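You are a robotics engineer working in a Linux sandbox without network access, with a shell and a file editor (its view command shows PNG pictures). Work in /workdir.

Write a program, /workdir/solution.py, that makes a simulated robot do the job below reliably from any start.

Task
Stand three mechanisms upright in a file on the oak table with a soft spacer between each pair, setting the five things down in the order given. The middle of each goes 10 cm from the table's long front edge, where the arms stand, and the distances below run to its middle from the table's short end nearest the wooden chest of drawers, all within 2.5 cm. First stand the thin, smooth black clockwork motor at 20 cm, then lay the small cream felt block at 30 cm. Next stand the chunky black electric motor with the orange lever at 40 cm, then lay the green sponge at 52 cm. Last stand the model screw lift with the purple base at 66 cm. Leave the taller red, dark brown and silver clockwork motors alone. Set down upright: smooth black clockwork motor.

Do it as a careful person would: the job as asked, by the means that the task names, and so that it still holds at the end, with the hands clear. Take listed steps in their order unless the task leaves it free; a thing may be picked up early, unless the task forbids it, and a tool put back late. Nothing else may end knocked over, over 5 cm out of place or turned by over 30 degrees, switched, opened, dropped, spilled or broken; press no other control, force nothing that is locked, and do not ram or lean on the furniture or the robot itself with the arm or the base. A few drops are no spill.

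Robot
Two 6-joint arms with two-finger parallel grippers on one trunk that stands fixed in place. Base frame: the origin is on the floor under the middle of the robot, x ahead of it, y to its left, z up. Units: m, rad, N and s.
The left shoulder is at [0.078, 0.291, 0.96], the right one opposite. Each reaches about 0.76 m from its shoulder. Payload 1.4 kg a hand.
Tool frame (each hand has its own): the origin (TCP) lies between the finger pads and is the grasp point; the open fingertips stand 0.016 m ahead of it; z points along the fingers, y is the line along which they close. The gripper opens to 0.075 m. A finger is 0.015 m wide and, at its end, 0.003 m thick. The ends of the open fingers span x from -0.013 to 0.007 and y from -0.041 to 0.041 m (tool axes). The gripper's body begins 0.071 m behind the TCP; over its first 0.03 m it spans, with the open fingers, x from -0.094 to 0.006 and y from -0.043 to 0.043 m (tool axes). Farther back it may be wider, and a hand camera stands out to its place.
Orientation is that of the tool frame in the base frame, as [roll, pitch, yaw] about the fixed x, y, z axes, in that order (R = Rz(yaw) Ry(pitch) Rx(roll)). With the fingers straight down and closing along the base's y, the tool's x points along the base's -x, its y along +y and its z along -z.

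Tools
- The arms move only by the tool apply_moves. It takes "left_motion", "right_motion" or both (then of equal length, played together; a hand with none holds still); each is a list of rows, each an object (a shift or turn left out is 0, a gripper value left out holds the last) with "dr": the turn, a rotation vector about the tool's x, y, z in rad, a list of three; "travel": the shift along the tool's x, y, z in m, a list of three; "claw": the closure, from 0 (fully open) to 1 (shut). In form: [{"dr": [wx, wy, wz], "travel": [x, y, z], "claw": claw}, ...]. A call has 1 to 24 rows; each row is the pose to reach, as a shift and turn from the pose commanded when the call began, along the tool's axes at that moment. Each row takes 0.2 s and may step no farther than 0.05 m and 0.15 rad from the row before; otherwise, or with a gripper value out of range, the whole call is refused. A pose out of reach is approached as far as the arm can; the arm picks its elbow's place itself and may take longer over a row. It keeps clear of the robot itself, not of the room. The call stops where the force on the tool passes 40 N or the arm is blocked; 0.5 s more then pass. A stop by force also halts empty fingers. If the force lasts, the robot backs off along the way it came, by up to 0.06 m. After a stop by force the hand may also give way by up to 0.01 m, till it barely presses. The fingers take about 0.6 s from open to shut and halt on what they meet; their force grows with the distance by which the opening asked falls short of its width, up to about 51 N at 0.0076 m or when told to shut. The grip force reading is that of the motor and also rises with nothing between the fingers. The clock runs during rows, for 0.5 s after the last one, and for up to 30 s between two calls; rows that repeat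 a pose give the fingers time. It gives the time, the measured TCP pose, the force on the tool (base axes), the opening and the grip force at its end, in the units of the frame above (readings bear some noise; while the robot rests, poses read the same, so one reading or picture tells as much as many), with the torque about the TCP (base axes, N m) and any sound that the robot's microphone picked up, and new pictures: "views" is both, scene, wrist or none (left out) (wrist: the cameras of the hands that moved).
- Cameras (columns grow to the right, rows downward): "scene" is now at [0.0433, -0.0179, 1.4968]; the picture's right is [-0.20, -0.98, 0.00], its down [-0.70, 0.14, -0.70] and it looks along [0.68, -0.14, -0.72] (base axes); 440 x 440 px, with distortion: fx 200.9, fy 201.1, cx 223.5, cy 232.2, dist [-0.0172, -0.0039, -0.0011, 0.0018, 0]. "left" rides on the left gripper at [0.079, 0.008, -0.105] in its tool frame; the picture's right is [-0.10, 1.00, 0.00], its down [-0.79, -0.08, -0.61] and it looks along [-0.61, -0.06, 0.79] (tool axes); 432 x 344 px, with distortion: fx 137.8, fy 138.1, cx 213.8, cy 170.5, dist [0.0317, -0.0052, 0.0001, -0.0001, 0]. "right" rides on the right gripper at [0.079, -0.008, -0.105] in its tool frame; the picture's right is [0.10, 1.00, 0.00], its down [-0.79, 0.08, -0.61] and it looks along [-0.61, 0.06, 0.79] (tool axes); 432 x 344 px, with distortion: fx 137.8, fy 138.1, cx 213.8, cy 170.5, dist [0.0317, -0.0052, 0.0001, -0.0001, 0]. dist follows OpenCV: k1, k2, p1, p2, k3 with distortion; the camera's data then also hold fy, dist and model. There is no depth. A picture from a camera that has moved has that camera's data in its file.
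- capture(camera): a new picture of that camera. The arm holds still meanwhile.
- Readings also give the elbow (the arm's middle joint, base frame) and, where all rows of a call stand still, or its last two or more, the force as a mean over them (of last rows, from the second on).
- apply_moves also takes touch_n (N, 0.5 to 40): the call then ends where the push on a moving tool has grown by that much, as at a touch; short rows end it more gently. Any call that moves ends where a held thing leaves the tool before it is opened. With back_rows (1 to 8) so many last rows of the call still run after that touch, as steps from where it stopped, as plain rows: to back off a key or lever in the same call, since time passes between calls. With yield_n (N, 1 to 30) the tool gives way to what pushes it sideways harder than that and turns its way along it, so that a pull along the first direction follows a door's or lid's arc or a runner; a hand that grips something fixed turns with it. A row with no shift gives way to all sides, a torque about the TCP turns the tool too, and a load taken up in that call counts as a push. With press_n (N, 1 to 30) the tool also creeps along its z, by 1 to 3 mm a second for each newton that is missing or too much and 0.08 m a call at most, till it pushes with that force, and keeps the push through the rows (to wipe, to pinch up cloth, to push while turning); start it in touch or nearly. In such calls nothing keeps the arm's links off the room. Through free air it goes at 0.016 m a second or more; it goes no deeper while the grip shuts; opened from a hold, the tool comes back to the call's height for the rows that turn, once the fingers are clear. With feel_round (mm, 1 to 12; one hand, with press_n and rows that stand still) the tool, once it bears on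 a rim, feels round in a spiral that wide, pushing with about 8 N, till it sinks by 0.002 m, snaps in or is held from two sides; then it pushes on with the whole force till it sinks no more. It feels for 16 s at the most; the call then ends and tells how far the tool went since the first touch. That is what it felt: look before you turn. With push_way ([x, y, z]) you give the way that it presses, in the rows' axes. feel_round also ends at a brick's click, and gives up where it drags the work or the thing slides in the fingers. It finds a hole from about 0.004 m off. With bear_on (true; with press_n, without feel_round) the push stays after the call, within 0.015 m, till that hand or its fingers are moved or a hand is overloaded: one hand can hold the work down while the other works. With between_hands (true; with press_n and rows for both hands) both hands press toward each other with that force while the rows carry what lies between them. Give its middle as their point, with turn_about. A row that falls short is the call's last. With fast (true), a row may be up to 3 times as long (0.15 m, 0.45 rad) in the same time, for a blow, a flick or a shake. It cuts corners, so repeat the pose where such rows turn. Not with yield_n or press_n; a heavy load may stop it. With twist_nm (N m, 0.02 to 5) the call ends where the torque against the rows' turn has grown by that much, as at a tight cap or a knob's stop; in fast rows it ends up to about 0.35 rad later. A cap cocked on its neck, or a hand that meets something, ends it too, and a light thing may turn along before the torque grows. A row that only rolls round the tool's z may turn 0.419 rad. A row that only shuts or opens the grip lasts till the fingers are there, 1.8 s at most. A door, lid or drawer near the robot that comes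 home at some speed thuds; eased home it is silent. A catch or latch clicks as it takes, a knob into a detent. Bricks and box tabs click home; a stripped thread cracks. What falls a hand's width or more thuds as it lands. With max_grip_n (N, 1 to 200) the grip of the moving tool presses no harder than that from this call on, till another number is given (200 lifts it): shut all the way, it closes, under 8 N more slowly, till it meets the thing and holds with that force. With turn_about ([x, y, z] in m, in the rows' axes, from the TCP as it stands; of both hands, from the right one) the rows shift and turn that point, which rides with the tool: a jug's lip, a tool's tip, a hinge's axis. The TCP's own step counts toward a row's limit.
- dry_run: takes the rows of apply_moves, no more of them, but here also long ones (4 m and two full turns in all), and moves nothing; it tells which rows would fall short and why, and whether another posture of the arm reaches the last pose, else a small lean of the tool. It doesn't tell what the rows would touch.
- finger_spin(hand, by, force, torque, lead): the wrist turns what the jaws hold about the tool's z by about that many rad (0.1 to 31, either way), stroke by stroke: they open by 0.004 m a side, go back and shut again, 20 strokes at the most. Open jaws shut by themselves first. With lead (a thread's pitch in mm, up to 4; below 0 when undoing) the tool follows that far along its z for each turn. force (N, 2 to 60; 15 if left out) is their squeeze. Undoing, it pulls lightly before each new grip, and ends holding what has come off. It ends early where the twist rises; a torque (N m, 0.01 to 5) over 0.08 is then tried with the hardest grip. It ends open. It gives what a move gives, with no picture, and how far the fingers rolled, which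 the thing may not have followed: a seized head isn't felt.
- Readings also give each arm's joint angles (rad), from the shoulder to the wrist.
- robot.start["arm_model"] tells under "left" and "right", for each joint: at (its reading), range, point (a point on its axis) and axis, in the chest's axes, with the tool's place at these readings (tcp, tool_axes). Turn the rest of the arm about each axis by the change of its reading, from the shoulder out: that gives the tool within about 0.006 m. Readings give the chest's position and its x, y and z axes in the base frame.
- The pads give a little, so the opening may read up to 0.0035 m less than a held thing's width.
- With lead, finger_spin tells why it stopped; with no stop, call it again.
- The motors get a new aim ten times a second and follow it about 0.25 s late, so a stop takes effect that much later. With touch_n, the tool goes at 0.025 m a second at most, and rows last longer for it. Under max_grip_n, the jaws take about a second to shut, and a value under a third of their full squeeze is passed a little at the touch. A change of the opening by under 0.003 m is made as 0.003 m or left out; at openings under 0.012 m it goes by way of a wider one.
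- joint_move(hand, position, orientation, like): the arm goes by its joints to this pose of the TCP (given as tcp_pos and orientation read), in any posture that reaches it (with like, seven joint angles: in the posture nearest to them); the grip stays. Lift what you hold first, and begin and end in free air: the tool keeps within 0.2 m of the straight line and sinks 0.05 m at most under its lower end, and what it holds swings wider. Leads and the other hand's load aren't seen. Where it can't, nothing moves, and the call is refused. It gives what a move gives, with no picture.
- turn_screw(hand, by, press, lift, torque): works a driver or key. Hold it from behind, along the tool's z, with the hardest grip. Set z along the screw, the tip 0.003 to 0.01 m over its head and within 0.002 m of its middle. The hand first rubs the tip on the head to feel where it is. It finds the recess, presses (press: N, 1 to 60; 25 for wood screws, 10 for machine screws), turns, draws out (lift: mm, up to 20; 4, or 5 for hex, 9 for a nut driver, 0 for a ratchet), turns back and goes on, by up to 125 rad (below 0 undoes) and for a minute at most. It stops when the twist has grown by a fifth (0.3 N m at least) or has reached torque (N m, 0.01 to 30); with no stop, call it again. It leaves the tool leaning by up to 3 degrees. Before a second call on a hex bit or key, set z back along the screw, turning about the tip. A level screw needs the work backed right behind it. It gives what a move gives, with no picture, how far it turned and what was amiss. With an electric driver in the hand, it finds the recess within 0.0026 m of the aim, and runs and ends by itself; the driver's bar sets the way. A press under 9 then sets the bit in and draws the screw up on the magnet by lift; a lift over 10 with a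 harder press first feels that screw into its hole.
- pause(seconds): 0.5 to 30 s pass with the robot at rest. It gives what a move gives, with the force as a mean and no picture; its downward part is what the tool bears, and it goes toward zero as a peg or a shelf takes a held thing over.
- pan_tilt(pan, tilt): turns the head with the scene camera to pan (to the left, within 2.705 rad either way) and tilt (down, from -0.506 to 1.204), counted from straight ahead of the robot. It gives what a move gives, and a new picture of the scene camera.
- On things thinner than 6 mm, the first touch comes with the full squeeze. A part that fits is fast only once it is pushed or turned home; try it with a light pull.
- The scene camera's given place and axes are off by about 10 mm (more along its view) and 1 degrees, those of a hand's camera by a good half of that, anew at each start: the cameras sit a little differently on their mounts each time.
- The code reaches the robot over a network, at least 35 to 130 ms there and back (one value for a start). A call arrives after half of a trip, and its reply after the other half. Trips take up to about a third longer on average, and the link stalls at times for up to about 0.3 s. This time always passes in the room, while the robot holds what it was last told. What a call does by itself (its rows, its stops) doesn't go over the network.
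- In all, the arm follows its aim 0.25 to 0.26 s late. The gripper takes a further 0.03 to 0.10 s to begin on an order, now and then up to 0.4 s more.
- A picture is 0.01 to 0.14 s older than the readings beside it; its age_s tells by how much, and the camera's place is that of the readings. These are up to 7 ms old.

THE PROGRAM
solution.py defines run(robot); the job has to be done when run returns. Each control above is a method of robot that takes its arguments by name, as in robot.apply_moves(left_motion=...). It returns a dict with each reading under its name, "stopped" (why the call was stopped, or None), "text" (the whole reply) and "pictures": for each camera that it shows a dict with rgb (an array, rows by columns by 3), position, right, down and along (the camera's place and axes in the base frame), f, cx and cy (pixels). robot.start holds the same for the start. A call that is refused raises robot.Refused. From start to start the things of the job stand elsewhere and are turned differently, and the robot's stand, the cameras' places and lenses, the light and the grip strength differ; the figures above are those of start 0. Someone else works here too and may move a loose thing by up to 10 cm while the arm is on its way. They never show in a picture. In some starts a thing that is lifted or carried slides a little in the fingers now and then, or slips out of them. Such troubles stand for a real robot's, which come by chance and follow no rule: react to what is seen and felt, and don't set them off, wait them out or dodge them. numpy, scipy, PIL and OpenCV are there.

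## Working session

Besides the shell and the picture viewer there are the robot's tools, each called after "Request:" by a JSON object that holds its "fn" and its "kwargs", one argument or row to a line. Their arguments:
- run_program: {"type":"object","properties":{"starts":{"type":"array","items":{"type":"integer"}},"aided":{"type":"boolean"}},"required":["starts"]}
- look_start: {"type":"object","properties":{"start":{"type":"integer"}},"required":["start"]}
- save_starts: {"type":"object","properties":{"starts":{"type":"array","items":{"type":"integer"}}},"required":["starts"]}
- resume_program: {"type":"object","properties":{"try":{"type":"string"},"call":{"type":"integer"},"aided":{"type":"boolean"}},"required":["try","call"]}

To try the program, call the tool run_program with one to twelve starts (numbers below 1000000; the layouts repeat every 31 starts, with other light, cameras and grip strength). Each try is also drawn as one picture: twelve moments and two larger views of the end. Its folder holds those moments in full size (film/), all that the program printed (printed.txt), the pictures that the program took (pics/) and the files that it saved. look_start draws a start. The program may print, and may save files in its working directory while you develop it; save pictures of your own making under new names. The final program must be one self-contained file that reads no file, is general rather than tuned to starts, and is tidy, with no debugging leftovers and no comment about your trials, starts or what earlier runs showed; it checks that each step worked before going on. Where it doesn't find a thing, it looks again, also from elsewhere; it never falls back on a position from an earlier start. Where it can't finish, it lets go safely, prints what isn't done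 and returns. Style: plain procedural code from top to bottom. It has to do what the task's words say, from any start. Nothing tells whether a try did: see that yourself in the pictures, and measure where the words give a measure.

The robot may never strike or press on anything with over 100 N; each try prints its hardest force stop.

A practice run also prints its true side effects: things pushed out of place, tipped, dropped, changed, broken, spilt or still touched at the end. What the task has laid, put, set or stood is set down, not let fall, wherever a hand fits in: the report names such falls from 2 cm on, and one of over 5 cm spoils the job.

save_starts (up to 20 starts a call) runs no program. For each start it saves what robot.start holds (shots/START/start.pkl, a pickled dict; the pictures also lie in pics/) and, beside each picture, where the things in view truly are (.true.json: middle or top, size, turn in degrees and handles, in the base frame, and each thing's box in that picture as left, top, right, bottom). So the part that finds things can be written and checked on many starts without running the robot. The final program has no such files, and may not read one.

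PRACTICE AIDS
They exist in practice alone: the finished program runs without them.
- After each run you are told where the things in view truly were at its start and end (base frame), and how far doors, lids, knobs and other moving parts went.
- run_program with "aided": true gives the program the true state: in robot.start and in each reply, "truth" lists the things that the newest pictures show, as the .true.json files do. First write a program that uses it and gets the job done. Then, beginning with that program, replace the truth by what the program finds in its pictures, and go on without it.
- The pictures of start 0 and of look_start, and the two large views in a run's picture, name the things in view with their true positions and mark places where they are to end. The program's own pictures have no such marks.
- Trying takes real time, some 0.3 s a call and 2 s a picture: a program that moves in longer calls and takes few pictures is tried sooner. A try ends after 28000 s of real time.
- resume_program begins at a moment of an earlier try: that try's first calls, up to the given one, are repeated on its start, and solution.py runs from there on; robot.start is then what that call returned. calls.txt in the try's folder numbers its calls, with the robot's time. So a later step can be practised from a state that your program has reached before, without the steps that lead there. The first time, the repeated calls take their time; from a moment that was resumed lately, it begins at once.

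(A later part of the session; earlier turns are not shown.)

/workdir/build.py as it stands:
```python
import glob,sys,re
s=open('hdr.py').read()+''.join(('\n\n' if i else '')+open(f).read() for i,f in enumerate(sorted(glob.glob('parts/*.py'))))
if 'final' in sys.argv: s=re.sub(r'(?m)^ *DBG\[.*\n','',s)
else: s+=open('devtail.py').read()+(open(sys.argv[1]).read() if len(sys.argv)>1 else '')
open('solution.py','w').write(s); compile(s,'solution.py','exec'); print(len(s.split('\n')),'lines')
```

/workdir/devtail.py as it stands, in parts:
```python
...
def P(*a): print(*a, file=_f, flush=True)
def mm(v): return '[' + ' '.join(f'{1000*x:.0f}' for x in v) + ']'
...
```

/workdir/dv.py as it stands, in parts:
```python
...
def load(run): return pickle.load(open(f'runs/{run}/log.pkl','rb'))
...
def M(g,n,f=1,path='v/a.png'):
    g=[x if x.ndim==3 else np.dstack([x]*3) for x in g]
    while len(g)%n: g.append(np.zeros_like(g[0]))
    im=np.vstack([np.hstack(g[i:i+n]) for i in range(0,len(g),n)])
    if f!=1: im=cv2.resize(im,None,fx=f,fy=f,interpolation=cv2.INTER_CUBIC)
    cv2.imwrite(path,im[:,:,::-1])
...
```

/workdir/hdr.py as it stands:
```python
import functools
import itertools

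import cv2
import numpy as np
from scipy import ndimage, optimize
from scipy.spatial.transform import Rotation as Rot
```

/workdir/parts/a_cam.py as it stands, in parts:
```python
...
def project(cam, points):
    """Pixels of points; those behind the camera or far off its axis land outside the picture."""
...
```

```bash
cd /workdir && grep -n -v '^   s' runs/020_start47/out.txt | cut -c1-190 | head -50; cat sv.py ss.py
```

```text
1:  view0 c9 left err[0 2 -5][1.3 4.3 -0.5] n197 
2:  view1 c12 right err[1 -2 -1][-1.2 2.3 0.1] n181 
3:calibrated True [331 -400 1]
4:survey c14 t19 screw[355 697]0/0.65 scale[390 114]0/0.86 spong[304 330]-0/0.91 clock[181 209]-0/0.56 elect[215 530]-0/0.75 felt [227 319]38/0.81 
5:plan clockwork motor 0s cost 2 right pad[-12 0 60] turn/tilt[0.0 25.0] open49 h12 stops [('[100 200]', 0)]
8:  view2 c20 right err[1 -3 -5][-1.2 2.4 0.3] n156 
9:  refit clockwork motor d[-3 -0][-0.3] match 0.73 shown 1.00 
11:  view3 c22 right err[1 -5 -5][-1.1 2.4 0.3] n170 
12:  refit clockwork motor d[-2 -1][-0.2] match 0.78 shown 1.00 
15: take c26 clockwork motor True held 0.0234 pad[-11 0 60]
19: carry c35 True w 0.0234
27:survey c47 t69 screw[355 697]0/0.66 scale[390 114]0/0.87 spong[305 330]1/0.91 clock[96 199]1/0.56 elect[215 530]-0/0.76 felt [215 314]80/0.85 
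28:plan felt block 0s cost 5 right pad[0 0 21] turn/tilt[-90.0 30.0] open75 h12 stops [('[100 300]', 90)]
31:  view4 c53 right err[0 -5 -7][-1.9 2.2 0.3] n100 
32:  refit felt block d[34 12][1.1] match -0.00 shown 0.38 LOST
33: take c53 felt block False held None pad[0 0 21]
36:survey c58 t88 screw[355 697]0/0.66 scale[390 114]0/0.87 spong[305 330]0/0.90 clock[96 199]0/0.56 elect[215 530]-0/0.75 felt [134 273]85/0.75 
37:plan felt block 1s cost 6 left pad[0 0 21] turn/tilt[180.0 40.0] open68 h12 stops [('[100 300]', 180)]
40:  view5 c64 left err[9 2 -14][3.9 3.6 -0.4] n70 
41:  refit felt block d[24 -23][-0.3] match 0.23 shown 0.92 LOST
42: take c64 felt block False held None pad[0 0 21]
45:survey c69 t109 screw[355 696]0/0.66 scale[390 114]0/0.87 spong[305 330]0/0.90 clock[96 199]0/0.55 elect[215 530]-0/0.75 felt [135 273]85/0.76 
46:plan felt block 1s cost 6 left pad[0 0 21] turn/tilt[180.0 40.0] open68 h12 stops [('[100 300]', 180)]
49:  view6 c75 left err[9 3 -14][4.0 3.8 -0.3] n75 
50:  refit felt block d[16 -22][1.3] match 0.35 shown 0.90 LOST
52:  view7 c77 left err[9 3 -14][3.9 3.6 -0.2] n71 
53:  refit felt block d[22 -20][-0.8] match 0.33 shown 0.91 LOST
56: take c81 felt block True held 0.0399 pad[-0 0 19]
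60: carry c90 True w 0.0399
69:survey c103 t163 screw[355 696]0/0.65 scale[390 114]0/0.87 spong[305 330]0/0.90 clock[96 199]1/0.55 elect[215 531]-0/0.75 felt [118 317]181/0.75 
70:plan felt block 0s cost 3 right pad[0 0 21] turn/tilt[180.0 25.0] open68 h12 stops [('[100 300]', 180)]
73:  view8 c109 right err[1 -6 -5][-2.0 2.1 0.1] n93 
74:  refit felt block d[-0 1][1.2] match 0.82 shown 1.00 
76:  view9 c111 right err[2 -7 -6][-2.1 1.8 -0.1] n76 
77:  refit felt block d[-1 2][0.3] match 0.80 shown 1.00 
80: take c116 felt block True held 0.0395 pad[0 -0 20]
84: carry c123 True w 0.0395
92:survey c135 t212 screw[355 697]0/0.66 scale[390 114]0/0.87 spong[305 330]1/0.91 clock[96 199]1/0.56 elect[215 531]-0/0.75 felt [101 300]181/0.73 
93:plan electric motor 0s cost 3 left pad[-19 0 58] turn/tilt[0.0 25.0] open65 h12 stops [('[100 400]', 0)]
96:  view10 c141 left err[4 2 -15][2.1 3.6 -0.6] n110 
97:  refit electric motor d[-2 -5][0.5] match 0.79 shown 1.00 
99:  view11 c145 left err[4 6 -11][2.1 4.1 -0.5] n107 
100:  refit electric motor d[-2 -3][0.4] match 0.86 shown 1.00 
103: take c148 electric motor True held 0.0374 pad[-18 0 58]
107: carry c157 True w 0.0374
114:survey c168 t264 screw[355 697]0/0.66 scale[390 114]0/0.87 spong[305 330]1/0.92 clock[96 199]1/0.55 elect[101 411]8/0.73 felt [101 300]181/0.75 
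115:plan sponge 2s cost 11 right pad[0 0 26] turn/tilt[0.0 40.0] open75 h42 stops [('[210 520]', 29), ('[99 520]', 0)]
118:  view12 c174 right err[1 -7 -10][-1.8 2.3 0.2] n120 
119:  refit sponge d[-6 -2][-0.4] match 0.95 shown 1.00 
121:  view13 c176 right err[2 -5 -11][-1.8 2.2 0.2] n104 
# sv.py run i j k ... : hand views with fit and likeness
from ld import *
import sys
ims=[]; run=None
for a in sys.argv[1:]:
    if 'start' in a: L=load(a); continue
    v=L[int(a)]; cam=dict(v['cam']); cam['rgb']=cam['rgb'].astype('f4'); cam['grey']=cam['rgb'].mean(2); cam['free']=cam['free'].astype('f4')
    name=v.get('name'); im=cam['rgb'].astype('u1').copy(); like=likeness(cam,v['table'],THINGS[name]['colour'])*cam['free'] if name else cam['free']
    b=np.dstack([((like+1)*127).astype('u1')]*3)
    if name: wire(b,cam,placed(shape_of(name)[:2],v['poses'][name]),1,col=(0,200,255)); wire(b,cam,placed(shape_of(name)[:2],v['found']),1,col=(255,0,0))
    for u in project(cam,table_marks(v['table'],100)[:,:3]): cv2.circle(im,tuple(int(round(a)) for a in u),0,(0,0,255),-1)
    ims.append(np.vstack([x[:250,56:376][::-1,::-1] for x in(im,b)]))
M(ims,min(len(ims),5))
# ss.py run i j ... : survey views with fit, black and cream likeness
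from ld import *
import sys
ims=[]
for a in sys.argv[1:]:
    if 'start' in a: L=pickle.load(open(f'runs/{a}/scenes.pkl','rb')); continue
    v=L[int(a)]; cam=dict(v['cam']); cam['rgb']=cam['rgb'].astype('f4'); cam['grey']=cam['rgb'].mean(2); cam['free']=cam['free'].astype('f4')
    f=3; off=(project(cam,on_table(v['table'],.2,.45))-[85,40]).astype(int)
    cr=lambda x: cv2.resize(x[off[1]:off[1]+80,off[0]:off[0]+170].astype('u1'),None,fx=f,fy=f,interpolation=cv2.INTER_CUBIC)
    row=[cr(cam['rgb'])]+[cr(np.dstack([(likeness(cam,v['table'],c)+1)*127]*3)) for c in ('black','cream')]
    for k,p in v['poses'].items():
        if 'motor' in k: wire(row[1],cam,placed(shape_of(k)[:2],p),f,off,(255,0,0))
        if 'felt' in k: wire(row[2],cam,placed(shape_of(k),p),f,off,(255,0,0))
    ims.append(np.hstack(row))
M(ims,1)
```

```bash
cd /workdir && python sv.py 020_start100 4 5 6 7 8 && cp v/a.png v/b.png && python sv.py 020_start47 4 5 6 7 8 && cp v/a.png v/c.png && python ss.py 020_start100 0 1 2 3 4 && cp v/a.png v/d.png && python ss.py 020_start47 0 1 2 3 4
```

```text
(no output)
```

View /workdir/v/b.png

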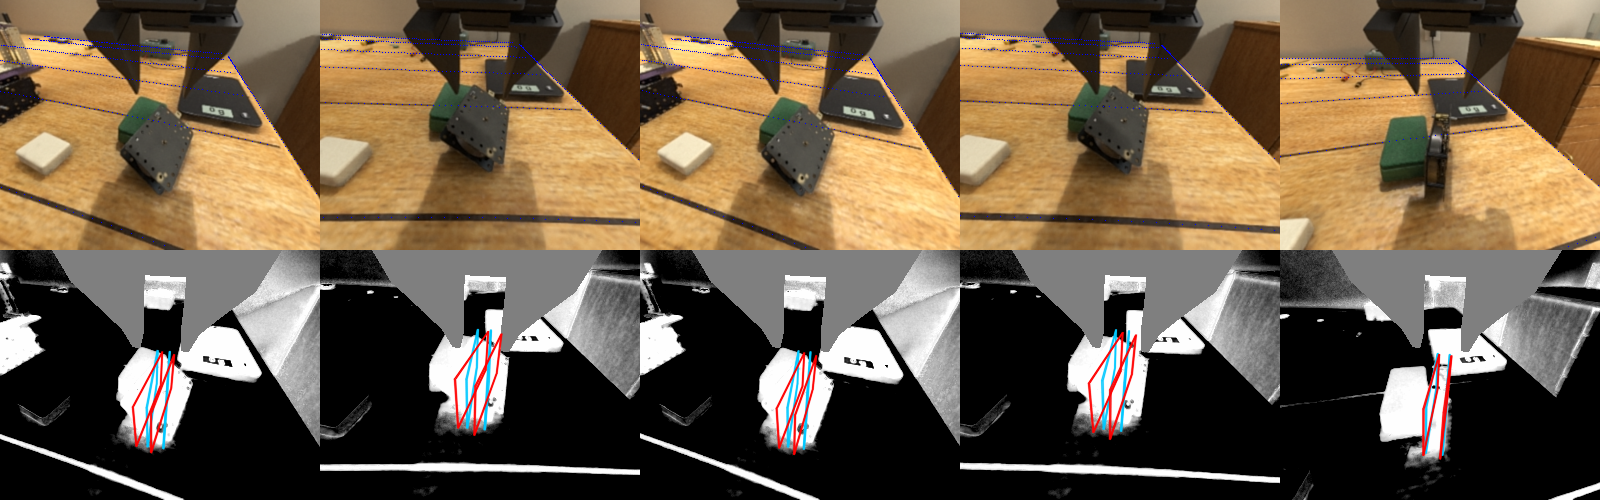

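View /workdir/v/d.png

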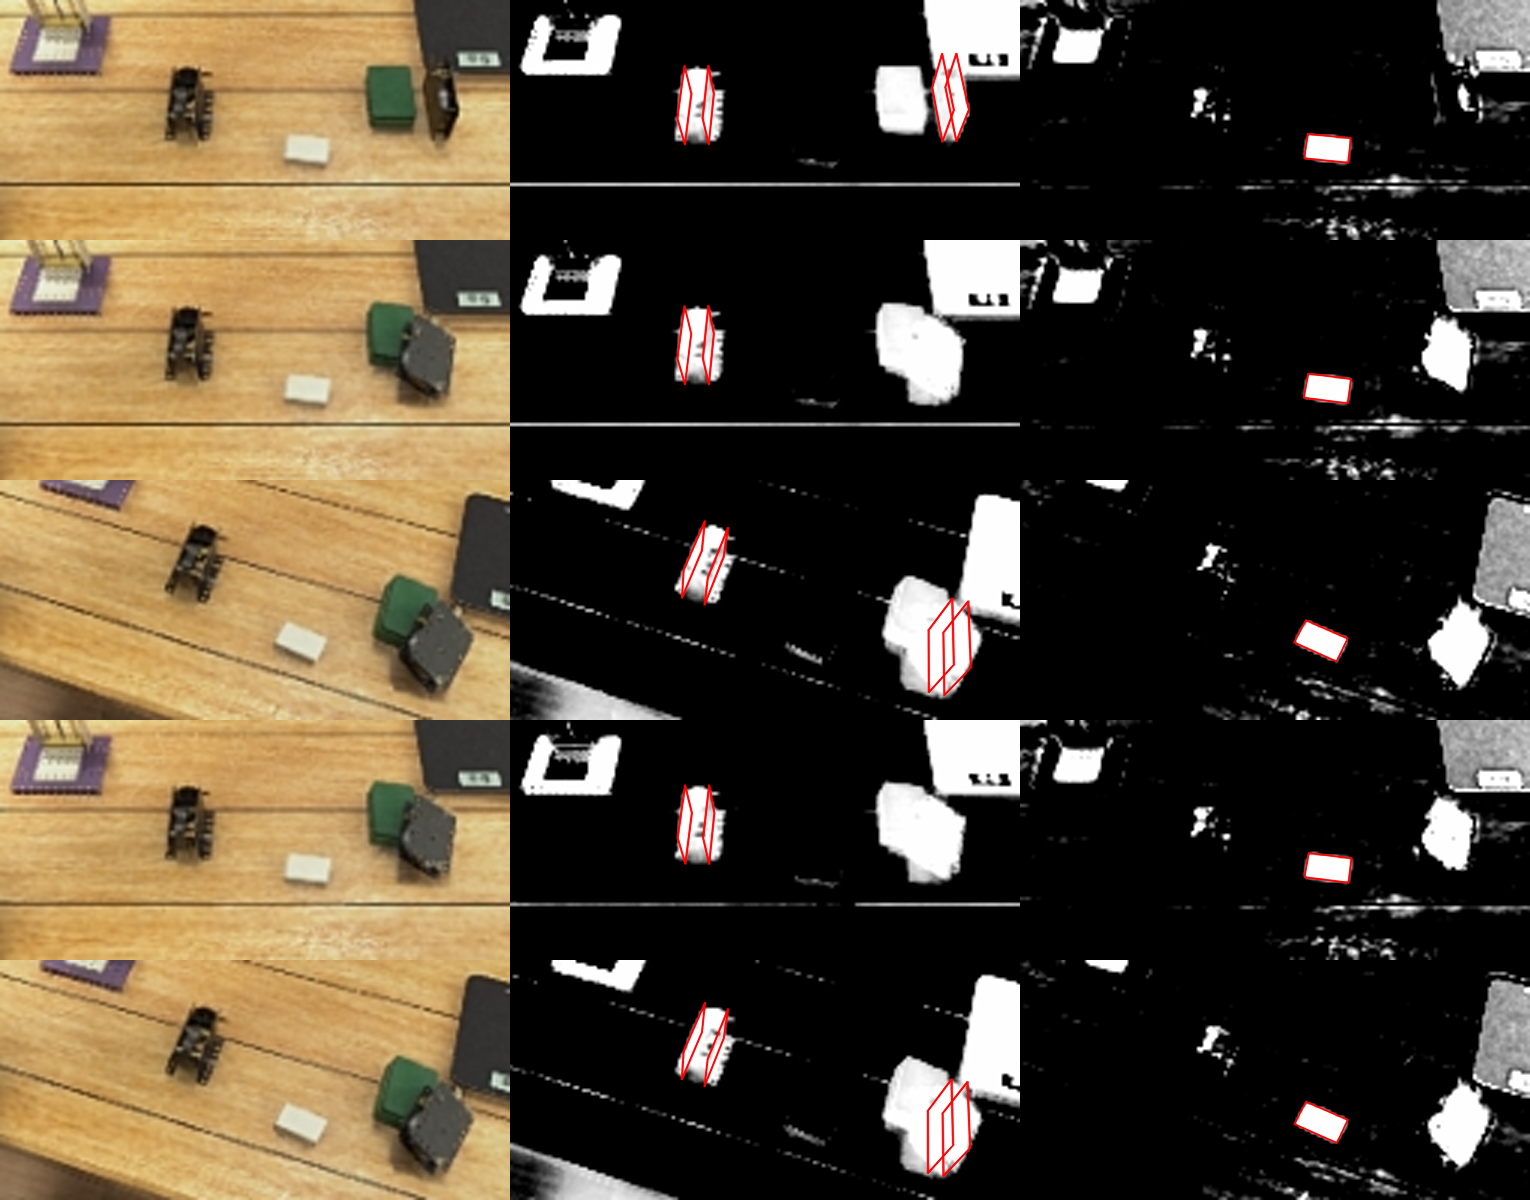

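View /workdir/v/c.png

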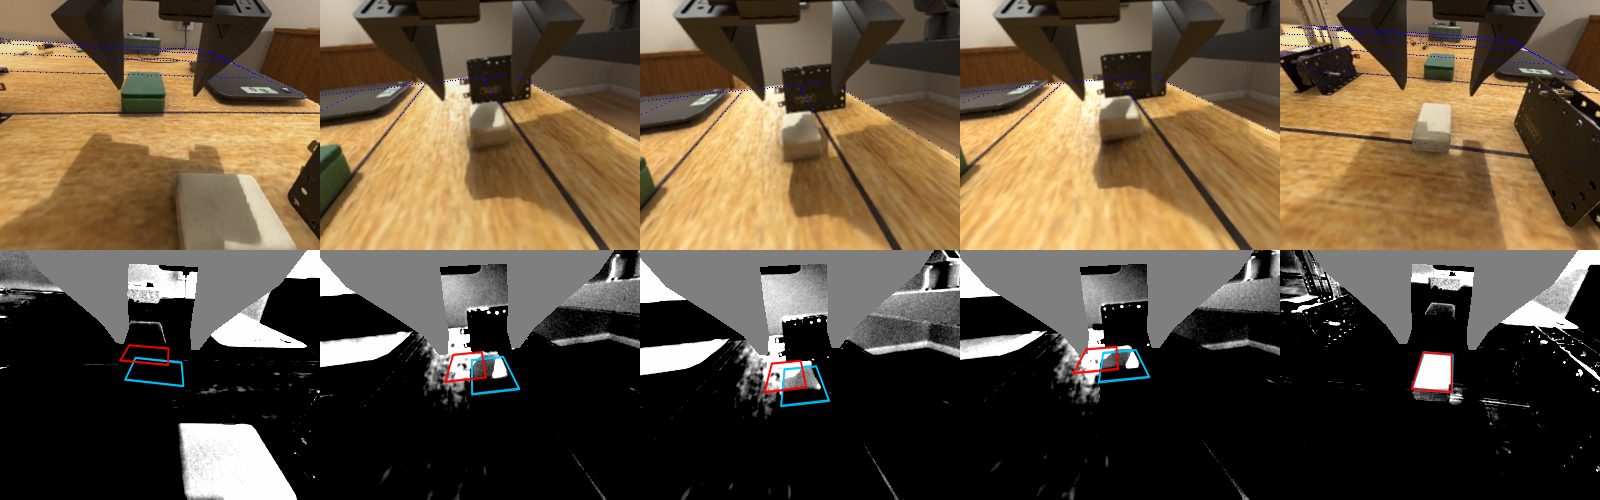

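```bash
cd /workdir
for f in runs/01[3-6]*/out.txt runs/020*/out.txt; do if grep -q 'held thing' $f; then echo "## $f"; grep -B3 -A2 'held thing' $f | cut -c1-150; fi; done; grep -h 'carry c' runs/01[3-6]*/out.txt runs/020*/out.txt | awk '{print $3}' | sort | uniq -c
```

```text
## runs/014_start7/out.txt
   s106 [530 149 818] miss[-2 1 -5] trim[-2 2 -3][0.4 0.3 0.3] rot[0.3 0.5 -0.0] F[-1  0  0] w65.0 
 take c107 electric motor True held 0.0374 pad[-21 0 53]
   s112 [528 149 825] miss[-9 3 -6] trim[15 -3 28][-0.8 -4.6 0.2] rot[0.8 2.1 -0.2] F[ 1  0 -8] w37.4 
  STOPPED 113 stopped in row 8 (left hand): the held thing left the tool; the commanded pose is now the measured one
   s113 [410 -0 825] miss[81 80 22] trim[15 -3 28][-0.8 -4.6 0.2] rot[-0.6 -3.9 -0.0] F[0 0 0] w0.0 FAIL
 carry c113 False w 0.0
## runs/015_start10/out.txt
   s93 [525 72 818] miss[0 0 -3] trim[-2 0 -4][0.4 0.1 -0.0] rot[0.1 0.1 0.2] F[0 0 1] w65.1 
 take c94 electric motor True held 0.0375 pad[-19 0 55]
   s99 [525 72 827] miss[-7 3 -7] trim[11 -6 27][-1.6 -3.8 -0.1] rot[0.8 1.9 -0.2] F[ 2 -2 -7] w37.5 
  STOPPED 100 stopped in row 8 (left hand): the held thing left the tool; the commanded pose is now the measured one
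   s100 [412 -50 827] miss[58 50 17] trim[11 -6 27][-1.6 -3.8 -0.1] rot[-0.7 -2.7 -0.2] F[1 0 0] w0.0 FAIL
 carry c100 False w 0.0
## runs/015_start16/out.txt
   s26 [499 -192 820] miss[-1 -0 -4] trim[-1 -2 -4][-0.2 0.2 0.1] rot[0.1 0.1 -0.1] F[2 1 1] w49.0 
 take c27 clockwork motor True held 0.0236 pad[-13 0 56]
   s32 [498 -192 828] miss[0 1 0] trim[17 4 24][1.0 -4.9 0.0] rot[0.0 0.0 0.1] F[-1  0 -5] w23.6 
  STOPPED 33 stopped in row 7 (right hand): the held thing left the tool; the commanded pose is now the measured one
   s33 [417 -200 828] miss[17 2 20] trim[17 4 24][1.0 -4.9 0.0] rot[0.8 -4.0 0.1] F[ 0 -1 -1] w0.0 FAIL
 carry c33 False w 0.0
## runs/020_start100/out.txt
   s25 [538 -210 820] miss[-0 -0 -1] trim[-2 -1 -7][-0.0 0.7 -0.3] rot[-0.1 -0.1 -0.1] F[2 0 2] w49.0 
 take c26 clockwork motor True held 0.0235 pad[-12 0 59]
   s31 [537 -210 831] miss[-3 -0 -3] trim[15 2 25][0.7 -4.2 -0.1] rot[-0.0 1.1 0.1] F[ 5  1 -5] w23.5 
  STOPPED 32 stopped in row 6 (right hand): the held thing left the tool; the commanded pose is now the measured one
   s32 [418 -200 831] miss[70 -3 21] trim[15 2 25][0.7 -4.2 -0.1] rot[0.6 -3.9 0.6] F[0 1 0] w0.0 FAIL
 carry c32 False w 0.0
      5 False
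    203 True
```

```bash
cd /workdir && cat > x_slip.py <<'E'

def run(robot):
    import json
    r = robot.start
    R = Rot.from_euler('xyz', r['right_orientation']).as_matrix()
    def show(r):
        t = [t for t in r.get('truth', []) if t['name'] == 'smooth black clockwork motor']
        P(round(r['time_s'], 1), mm(r['right_tcp_pos']), r['right_grip_width'], r['right_contact_force'], r['stopped'], {k: v for k, v in t[0].items() if k not in ('name', 'box')} if t else None)
    show(r)
    for i in range(14):
        d = np.array([-0.008, 0.0007, 0]) @ R
        r = robot.apply_moves(right_motion=[dict(travel=d.tolist())], views='both')
        show(r)
E
python build.py x_slip.py
```

```text
1167 lines
```

Request:
{"fn": "resume_program", "kwargs": {
  "try": "020_start100",
  "call": 31,
  "aided": true
}}

```text
start 100: the program ran to its end; ended at 54 s after 14 calls; force stops 0; side effects: motor a is still touched; picture: runs/021_start100/film.png
truly, at the start (base frame, m): smooth black clockwork motor middle [0.546, -0.209, 0.798], turned 1.0 degrees; table front top [0.46, 0.6, 0.76], turned -90.0 degrees; hard felt polishing block middle [0.474, -0.021, 0.771], turned 81.0 degrees; electric motor middle [0.545, 0.149, 0.792], turned 0.0 degrees; sponge middle [0.566, -0.144, 0.776]; model screw lift middle [0.675, 0.362, 0.831], turned -90.0 degrees; lift screw crank middle [0.712, 0.348, 0.878], turned to -0.0 degrees (shut 0.0, open 2160.0); smooth black clockwork motor drive shaft middle [0.565, -0.21, 0.83], turned to 0.0 degrees (shut 0.0, open 360.0); lift platform middle [0.688, 0.362, 0.781], slid to -0.0 (shut 0.0, open 0.049)
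truly, at the end (base frame, m): smooth black clockwork motor middle [0.448, -0.199, 0.8], turned 0.0 degrees; table front top [0.46, 0.6, 0.76], turned -90.0 degrees; hard felt polishing block middle [0.474, -0.021, 0.771], turned 81.0 degrees; electric motor middle [0.545, 0.149, 0.792], turned 0.0 degrees; sponge middle [0.566, -0.144, 0.776]; model screw lift middle [0.675, 0.362, 0.831], turned -90.0 degrees; smooth black clockwork motor drive shaft middle [0.466, -0.2, 0.833], turned to 0.0 degrees (shut 0.0, open 360.0); kitchen scale tare button middle [0.634, -0.34, 0.779], slid to -0.0 (shut 0.0, open 0.002); kitchen scale middle [0.721, -0.285, 0.769], turned -90.0 degrees; electric motor shaft middle [0.517, 0.136, 0.792], turned to 0.0 degrees (shut 0.0, open 360.0); electric motor reversing lever middle [0.589, 0.144, 0.799], turned to 0.0 degrees (shut 0.0, open 28.0); black lead plug middle [0.825, 0.01, 0.767], turned -90.0 degrees
truly, parts that move: lift screw crank turns from 0 (shut) to 2160 (open) degrees: -0 at the start, -0 to -0 on the way, -0 at the end; smooth black clockwork motor drive shaft turns from 0 (shut) to 360 (open) degrees: 0 at the start, 0 to 0 on the way, 0 at the end; lift platform slides from 0 (shut) to 49 (open) mm: -0 at the start, -0 to -0 on the way, -0 at the end; kitchen scale tare button slides from 0 (shut) to 2 (open) mm: -0 at the start, -0 to -0 on the way, -0 at the end; outer terminal nut turns from 0 (shut) to 360 (open) degrees: -0 at the start, -0 to -0 on the way, -0 at the end; electric motor reversing lever turns from 0 (shut) to 28 (open) degrees: 0 at the start, 0 to 0 on the way, 0 at the end; electric motor shaft turns from 0 (shut) to 360 (open) degrees: 0 at the start, 0 to 0 on the way, 0 at the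 end
```

```bash
cd /workdir && cut -c1-260 runs/021_start100/out.txt
```

```text
43.3 [528 -212 823] 0.0235 [4.6, 1.2, -5.9] None {'centre': [0.542, -0.21, 0.805], 'size': [0.102, 0.024, 0.076], 'yaw': 1.0, 'tilt': 1, 'foot_top_z': [0.766, 0.845]}
44.1 [522 -212 826] 0.0235 [8.3, 1.4, -5.3] None {'centre': [0.536, -0.211, 0.809], 'size': [0.102, 0.024, 0.076], 'yaw': 1.0, 'tilt': 1, 'foot_top_z': [0.77, 0.848]}
44.8 [522 -212 838] 0.0248 [5.9, 0.1, -1.1] None {'centre': [0.527, -0.213, 0.798], 'size': [0.102, 0.024, 0.076], 'yaw': 0.0, 'tilt': 0, 'foot_top_z': [0.76, 0.836]}
45.6 [521 -212 839] 0.0231 [6.8, 0.6, -0.9] None {'centre': [0.525, -0.213, 0.799], 'size': [0.102, 0.024, 0.076], 'yaw': 0.0, 'tilt': 1, 'foot_top_z': [0.76, 0.838]}
46.4 [513 -210 839] 0.0231 [5.5, 0.2, -1.6] None {'centre': [0.517, -0.21, 0.799], 'size': [0.102, 0.024, 0.076], 'yaw': 0.0, 'tilt': 1, 'foot_top_z': [0.76, 0.838]}
47.1 [505 -209 839] 0.0231 [7.3, 0.8, -1.7] None {'centre': [0.511, -0.209, 0.799], 'size': [0.102, 0.024, 0.076], 'yaw': 0.0, 'tilt': 1, 'foot_top_z': [0.76, 0.838]}
47.9 [500 -208 839] 0.0231 [6.7, 0.9, -1.7] None {'centre': [0.505, -0.208, 0.799], 'size': [0.102, 0.024, 0.076], 'yaw': 0.0, 'tilt': 1, 'foot_top_z': [0.76, 0.839]}
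48.6 [493 -207 839] 0.0231 [9.7, 0.2, -2.0] None {'centre': [0.498, -0.207, 0.799], 'size': [0.102, 0.024, 0.076], 'yaw': 0.0, 'tilt': 2, 'foot_top_z': [0.76, 0.839]}
49.4 [484 -206 839] 0.0231 [5.9, 0.6, -2.8] None {'centre': [0.49, -0.206, 0.799], 'size': [0.102, 0.024, 0.076], 'yaw': 0.0, 'tilt': 2, 'foot_top_z': [0.76, 0.839]}
50.2 [477 -205 839] 0.0231 [7.0, 1.1, -1.6] None {'centre': [0.483, -0.204, 0.8], 'size': [0.102, 0.024, 0.076], 'yaw': 0.0, 'tilt': 2, 'foot_top_z': [0.76, 0.839]}
50.9 [471 -205 839] 0.0231 [6.0, 0.3, -1.3] None {'centre': [0.477, -0.204, 0.8], 'size': [0.102, 0.024, 0.076], 'yaw': 0.0, 'tilt': 2, 'foot_top_z': [0.76, 0.84]}
51.7 [464 -204 840] 0.0231 [7.1, 1.4, -1.4] None {'centre': [0.47, -0.203, 0.8], 'size': [0.102, 0.024, 0.076], 'yaw': 0.0, 'tilt': 2, 'foot_top_z': [0.76, 0.84]}
52.4 [457 -204 839] 0.0231 [5.1, 0.5, -1.7] None {'centre': [0.463, -0.203, 0.8], 'size': [0.102, 0.024, 0.076], 'yaw': 0.0, 'tilt': 2, 'foot_top_z': [0.76, 0.84]}
53.2 [450 -202 840] 0.0231 [5.9, 1.7, -1.5] None {'centre': [0.456, -0.201, 0.8], 'size': [0.102, 0.024, 0.076], 'yaw': 0.0, 'tilt': 3, 'foot_top_z': [0.76, 0.841]}
54.0 [442 -201 839] 0.0231 [5.9, 0.0, 1.6] None {'centre': [0.448, -0.199, 0.8], 'size': [0.102, 0.024, 0.076], 'yaw': 0.0, 'tilt': 3, 'foot_top_z': [0.76, 0.841]}
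```

```bash
cd /workdir && python - <<'E'
import glob,json,pickle,numpy as np
seen={}
def take(T):
    d={t['name']:t for t in T}
    for base in ('smooth black clockwork motor','electric motor'):
        if base not in d: continue
        c=np.array(d[base]['centre'])
        for k,t in d.items():
            if 'centre' in t and np.linalg.norm(np.array(t['centre'])-c)<0.065 and k not in seen and 'felt' not in k and 'sponge' not in k:
                seen[k]=1; print(base[:6],k,(np.array(t['centre'])-[c[0],c[1],.76]).round(3),{a:b for a,b in t.items() if a not in('name','centre','box')}, c)
for f in glob.glob('runs/005*/log.pkl'):
    for r in pickle.load(open(f,'rb')):
        take(r.get('truth',[]))
E
ls runs/021_start100/pics | head -40
```

```text
smooth smooth black clockwork motor [0.    0.    0.038] {'size': [0.102, 0.024, 0.076], 'yaw': 0.0, 'tilt': 0, 'foot_top_z': [0.76, 0.836]} [ 0.487 -0.207  0.798]
smooth smooth black clockwork motor drive shaft [ 0.019 -0.001  0.07 ] {'moves': 'turns', 'axis': [0.0, -1.0, 0.0], 'pivot': [0.506, -0.22, 0.83], 'now': 0.0, 'shut_open': [0.0, 360.0]} [ 0.487 -0.207  0.798]
electr electric motor [0.    0.    0.032] {'size': [0.108, 0.065, 0.064], 'yaw': 0.0, 'tilt': 0, 'foot_top_z': [0.76, 0.824]} [0.481 0.115 0.792]
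electr electric motor shaft [-0.028 -0.013  0.032] {'moves': 'turns', 'axis': [0.0, -1.0, 0.0], 'pivot': [0.453, 0.088, 0.792], 'now': 0.0, 'shut_open': [0.0, 360.0]} [0.481 0.115 0.792]
electr electric motor reversing lever [ 0.044 -0.005  0.039] {'handles': [[0.525, 0.085, 0.8]], 'moves': 'turns', 'axis': [1.0, 0.0, 0.0], 'pivot': [0.525, 0.114, 0.799], 'now': 0.0, 'shut_open': [0.0, 28.0]} [0.481 0.115 0.792]
smooth smooth black motor brake lever [ 0.052 -0.009  0.039] {'handles': [[0.548, -0.216, 0.8]], 'moves': 'turns', 'axis': [0.0, 1.0, 0.0], 'pivot': [0.524, -0.216, 0.798], 'now': 0.0, 'shut_open': [0.0, -22.0]} [ 0.487 -0.207  0.798]
electr knurled brush cap [-0.028 -0.012  0.054] {'size': [0.01, 0.01, 0.009], 'yaw': 0.0, 'tilt': 0, 'foot_top_z': [0.81, 0.819]} [0.481 0.115 0.792]
electr inner terminal nut [0.047 0.009 0.014] {'handles': [[0.566, 0.163, 0.774]], 'moves': 'turns', 'axis': [1.0, 0.0, 0.0], 'pivot': [0.567, 0.163, 0.774], 'now': 0.0, 'shut_open': [0.0, 360.0]} [0.519 0.154 0.792]
electr outer terminal nut [ 0.047 -0.01   0.014] {'handles': [[0.586, 0.175, 0.774]], 'moves': 'turns', 'axis': [1.0, 0.0, 0.0], 'pivot': [0.587, 0.175, 0.774], 'now': -0.0, 'shut_open': [0.0, 360.0]} [0.539 0.185 0.792]
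electr outer terminal nut neck [ 0.043 -0.01   0.014] {'moves': 'slides', 'axis': [1.0, 0.0, 0.0], 'now': 0.0, 'shut_open': [0.0, 0.001]} [0.479 0.107 0.792]
040_right.json
040_right.png
040_scene.json
040_scene.png
041_right.json
041_right.png
041_scene.json
041_scene.png
042_right.json
042_right.png
042_scene.json
042_scene.png
043_right.json
043_right.png
043_scene.json
043_scene.png
044_right.json
044_right.png
044_scene.json
044_scene.png
045_right.json
045_right.png
045_scene.json
045_scene.png
046_right.json
046_right.png
046_scene.json
046_scene.png
047_right.json
047_right.png
047_scene.json
047_scene.png
048_right.json
048_right.png
048_scene.json
048_scene.png
049_right.json
049_right.png
049_scene.json
049_scene.png
```

```bash
cd /workdir && cat ld.py dv.py | head -60; python - <<'E'
from ld import *
ims=[]
for run,i in (('020_start100',3),('020_start100',5),('020_start31',3),('020_start47',8),('020_start47',5),('020_start66',3)):
    v=load(run)[i]; cam=v['cam']; p=v['poses']['clockwork motor']
    u=project(cam,np.r_[p[:2],.795]).astype(int); u=np.clip(u,60,[372,284])
    im=cam['rgb'][u[1]-60:u[1]+60,u[0]-60:u[0]+60][::-1,::-1]
    im=(255*(im/255.)**.55).astype('u1')
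    ims.append(cv2.resize(im,None,fx=4,fy=4,interpolation=cv2.INTER_CUBIC))
M(ims,3)
E
```

```text
from dv import *
DBG={}
for f in ['hdr.py']+sorted(glob.glob('parts/*.py')): exec(compile(open(f).read(),f,'exec'))
np.set_printoptions(precision=4,suppress=True,linewidth=170)
def toolpose(r,h): return np.array(r[h+'_tcp_pos']),Rot.from_euler('xyz',r[h+'_orientation']).as_matrix()
LONG=dict(clock='clockwork motor',felt='felt block',motor='electric motor',sponge='sponge',lift='screw lift')
def tpose(t,n):
    if 'corners' in t:
        c=np.array(t['corners']); d=c[0]-c[3]; y=np.arctan2(d[1],d[0])
    else: y=np.radians(t.get('yaw',0)+(90 if n=='lift' else 0))
    return np.array([t['centre'][0],t['centre'][1],y])
def wire(im,cam,parts,f,off=(0,0),col=(0,255,255)):
    for b in parts:
        uv=(project(cam,b)-off+.5)*f-.5
        for i in range(8):
            for k in(1,2,4):
                if not i&k: cv2.line(im,tuple(int(a*4) for a in uv[i]),tuple(int(a*4) for a in uv[i|k]),col,1,cv2.LINE_AA,2)
def handcam(r,h,m,table,guess=np.zeros(6),span=8):
    p,R=toolpose(r,h); cam=camera_of(r['pictures'][h]); cam.update(p=p+R@m[0],R=m[1]@R.T)
    cam['free']=1-cv2.dilate(silhouette(cam,hand_parts(r[h+'_grip_width'])[:-3]@R.T+p),np.ones((5,5),'u1')).astype('f4')
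    v,n=fit_hand_view(cam,p,table,guess,span); return shifted(cam,v,p),v,n
def views():
    for v in pickle.load(open('views.pkl','rb')):
        c=v['cam']; c['rgb']=c['rgb'].astype('f4'); c['grey']=c['rgb'].mean(2); c['free']=c['free'].astype('f4'); yield v
def logviews(*prefixes):
    for d in prefixes:
        for r in sorted(glob.glob(f'runs/{d}*')):
            for i,v in enumerate(load(r[5:])):
                c=v['cam']; c['rgb']=c['rgb'].astype('f4'); c['grey']=c['rgb'].mean(2); c['free']=c['free'].astype('f4'); v['id']=f"{r[5:].replace('_start','.')}:{i}"; yield v
def woodtop(cam,table):
    depth, along = np.meshgrid(np.linspace(0.02, 0.55, 40), np.linspace(0.02, 1.0, 60))
    uv = project(cam, on_table(table, depth, along)); uv = uv[sample(cam["free"], uv) > 0.5]
    return np.percentile(np.stack([sample(cam["rgb"][..., i], uv) for i in range(3)], -1).reshape(-1, 3), 60, axis=0)
import pickle,glob,numpy as np,cv2
from scipy.spatial.transform import Rotation as Rot
NAMES=dict(clock='smooth black clockwork motor',felt='hard felt polishing block',motor='electric motor',sponge='sponge',lift='model screw lift')
def load(run): return pickle.load(open(f'runs/{run}/log.pkl','rb'))
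def tr(L): return {t['name']:t for r in L for t in r.get('truth',[])}
def corner(L):
    t=tr(L)['table front']['top']; return np.array([t[0]-.13,t[1]-1.0])
S5=[0,1,2,3,4,5,9,10,13,14,22,28]
def M(g,n,f=1,path='v/a.png'):
    g=[x if x.ndim==3 else np.dstack([x]*3) for x in g]
    while len(g)%n: g.append(np.zeros_like(g[0]))
    im=np.vstack([np.hstack(g[i:i+n]) for i in range(0,len(g),n)])
    if f!=1: im=cv2.resize(im,None,fx=f,fy=f,interpolation=cv2.INTER_CUBIC)
    cv2.imwrite(path,im[:,:,::-1])
def proj(p,P):
    R=np.array([p['right'],p['down'],p['along']]); c=(P-p['position'])@R.T
    z=np.maximum(c[...,2],1e-3); x=c[...,0]/z; y=c[...,1]/z; k1,k2,p1,p2,k3=p['dist']; r=x*x+y*y
    g=1+k1*r+k2*r*r
    return np.stack([p['f']*(x*g+2*p1*x*y+p2*(r+2*x*x))+p['cx'],p['fy']*(y*g+p1*(r+2*y*y)+2*p2*x*y)+p['cy']],-1)
```

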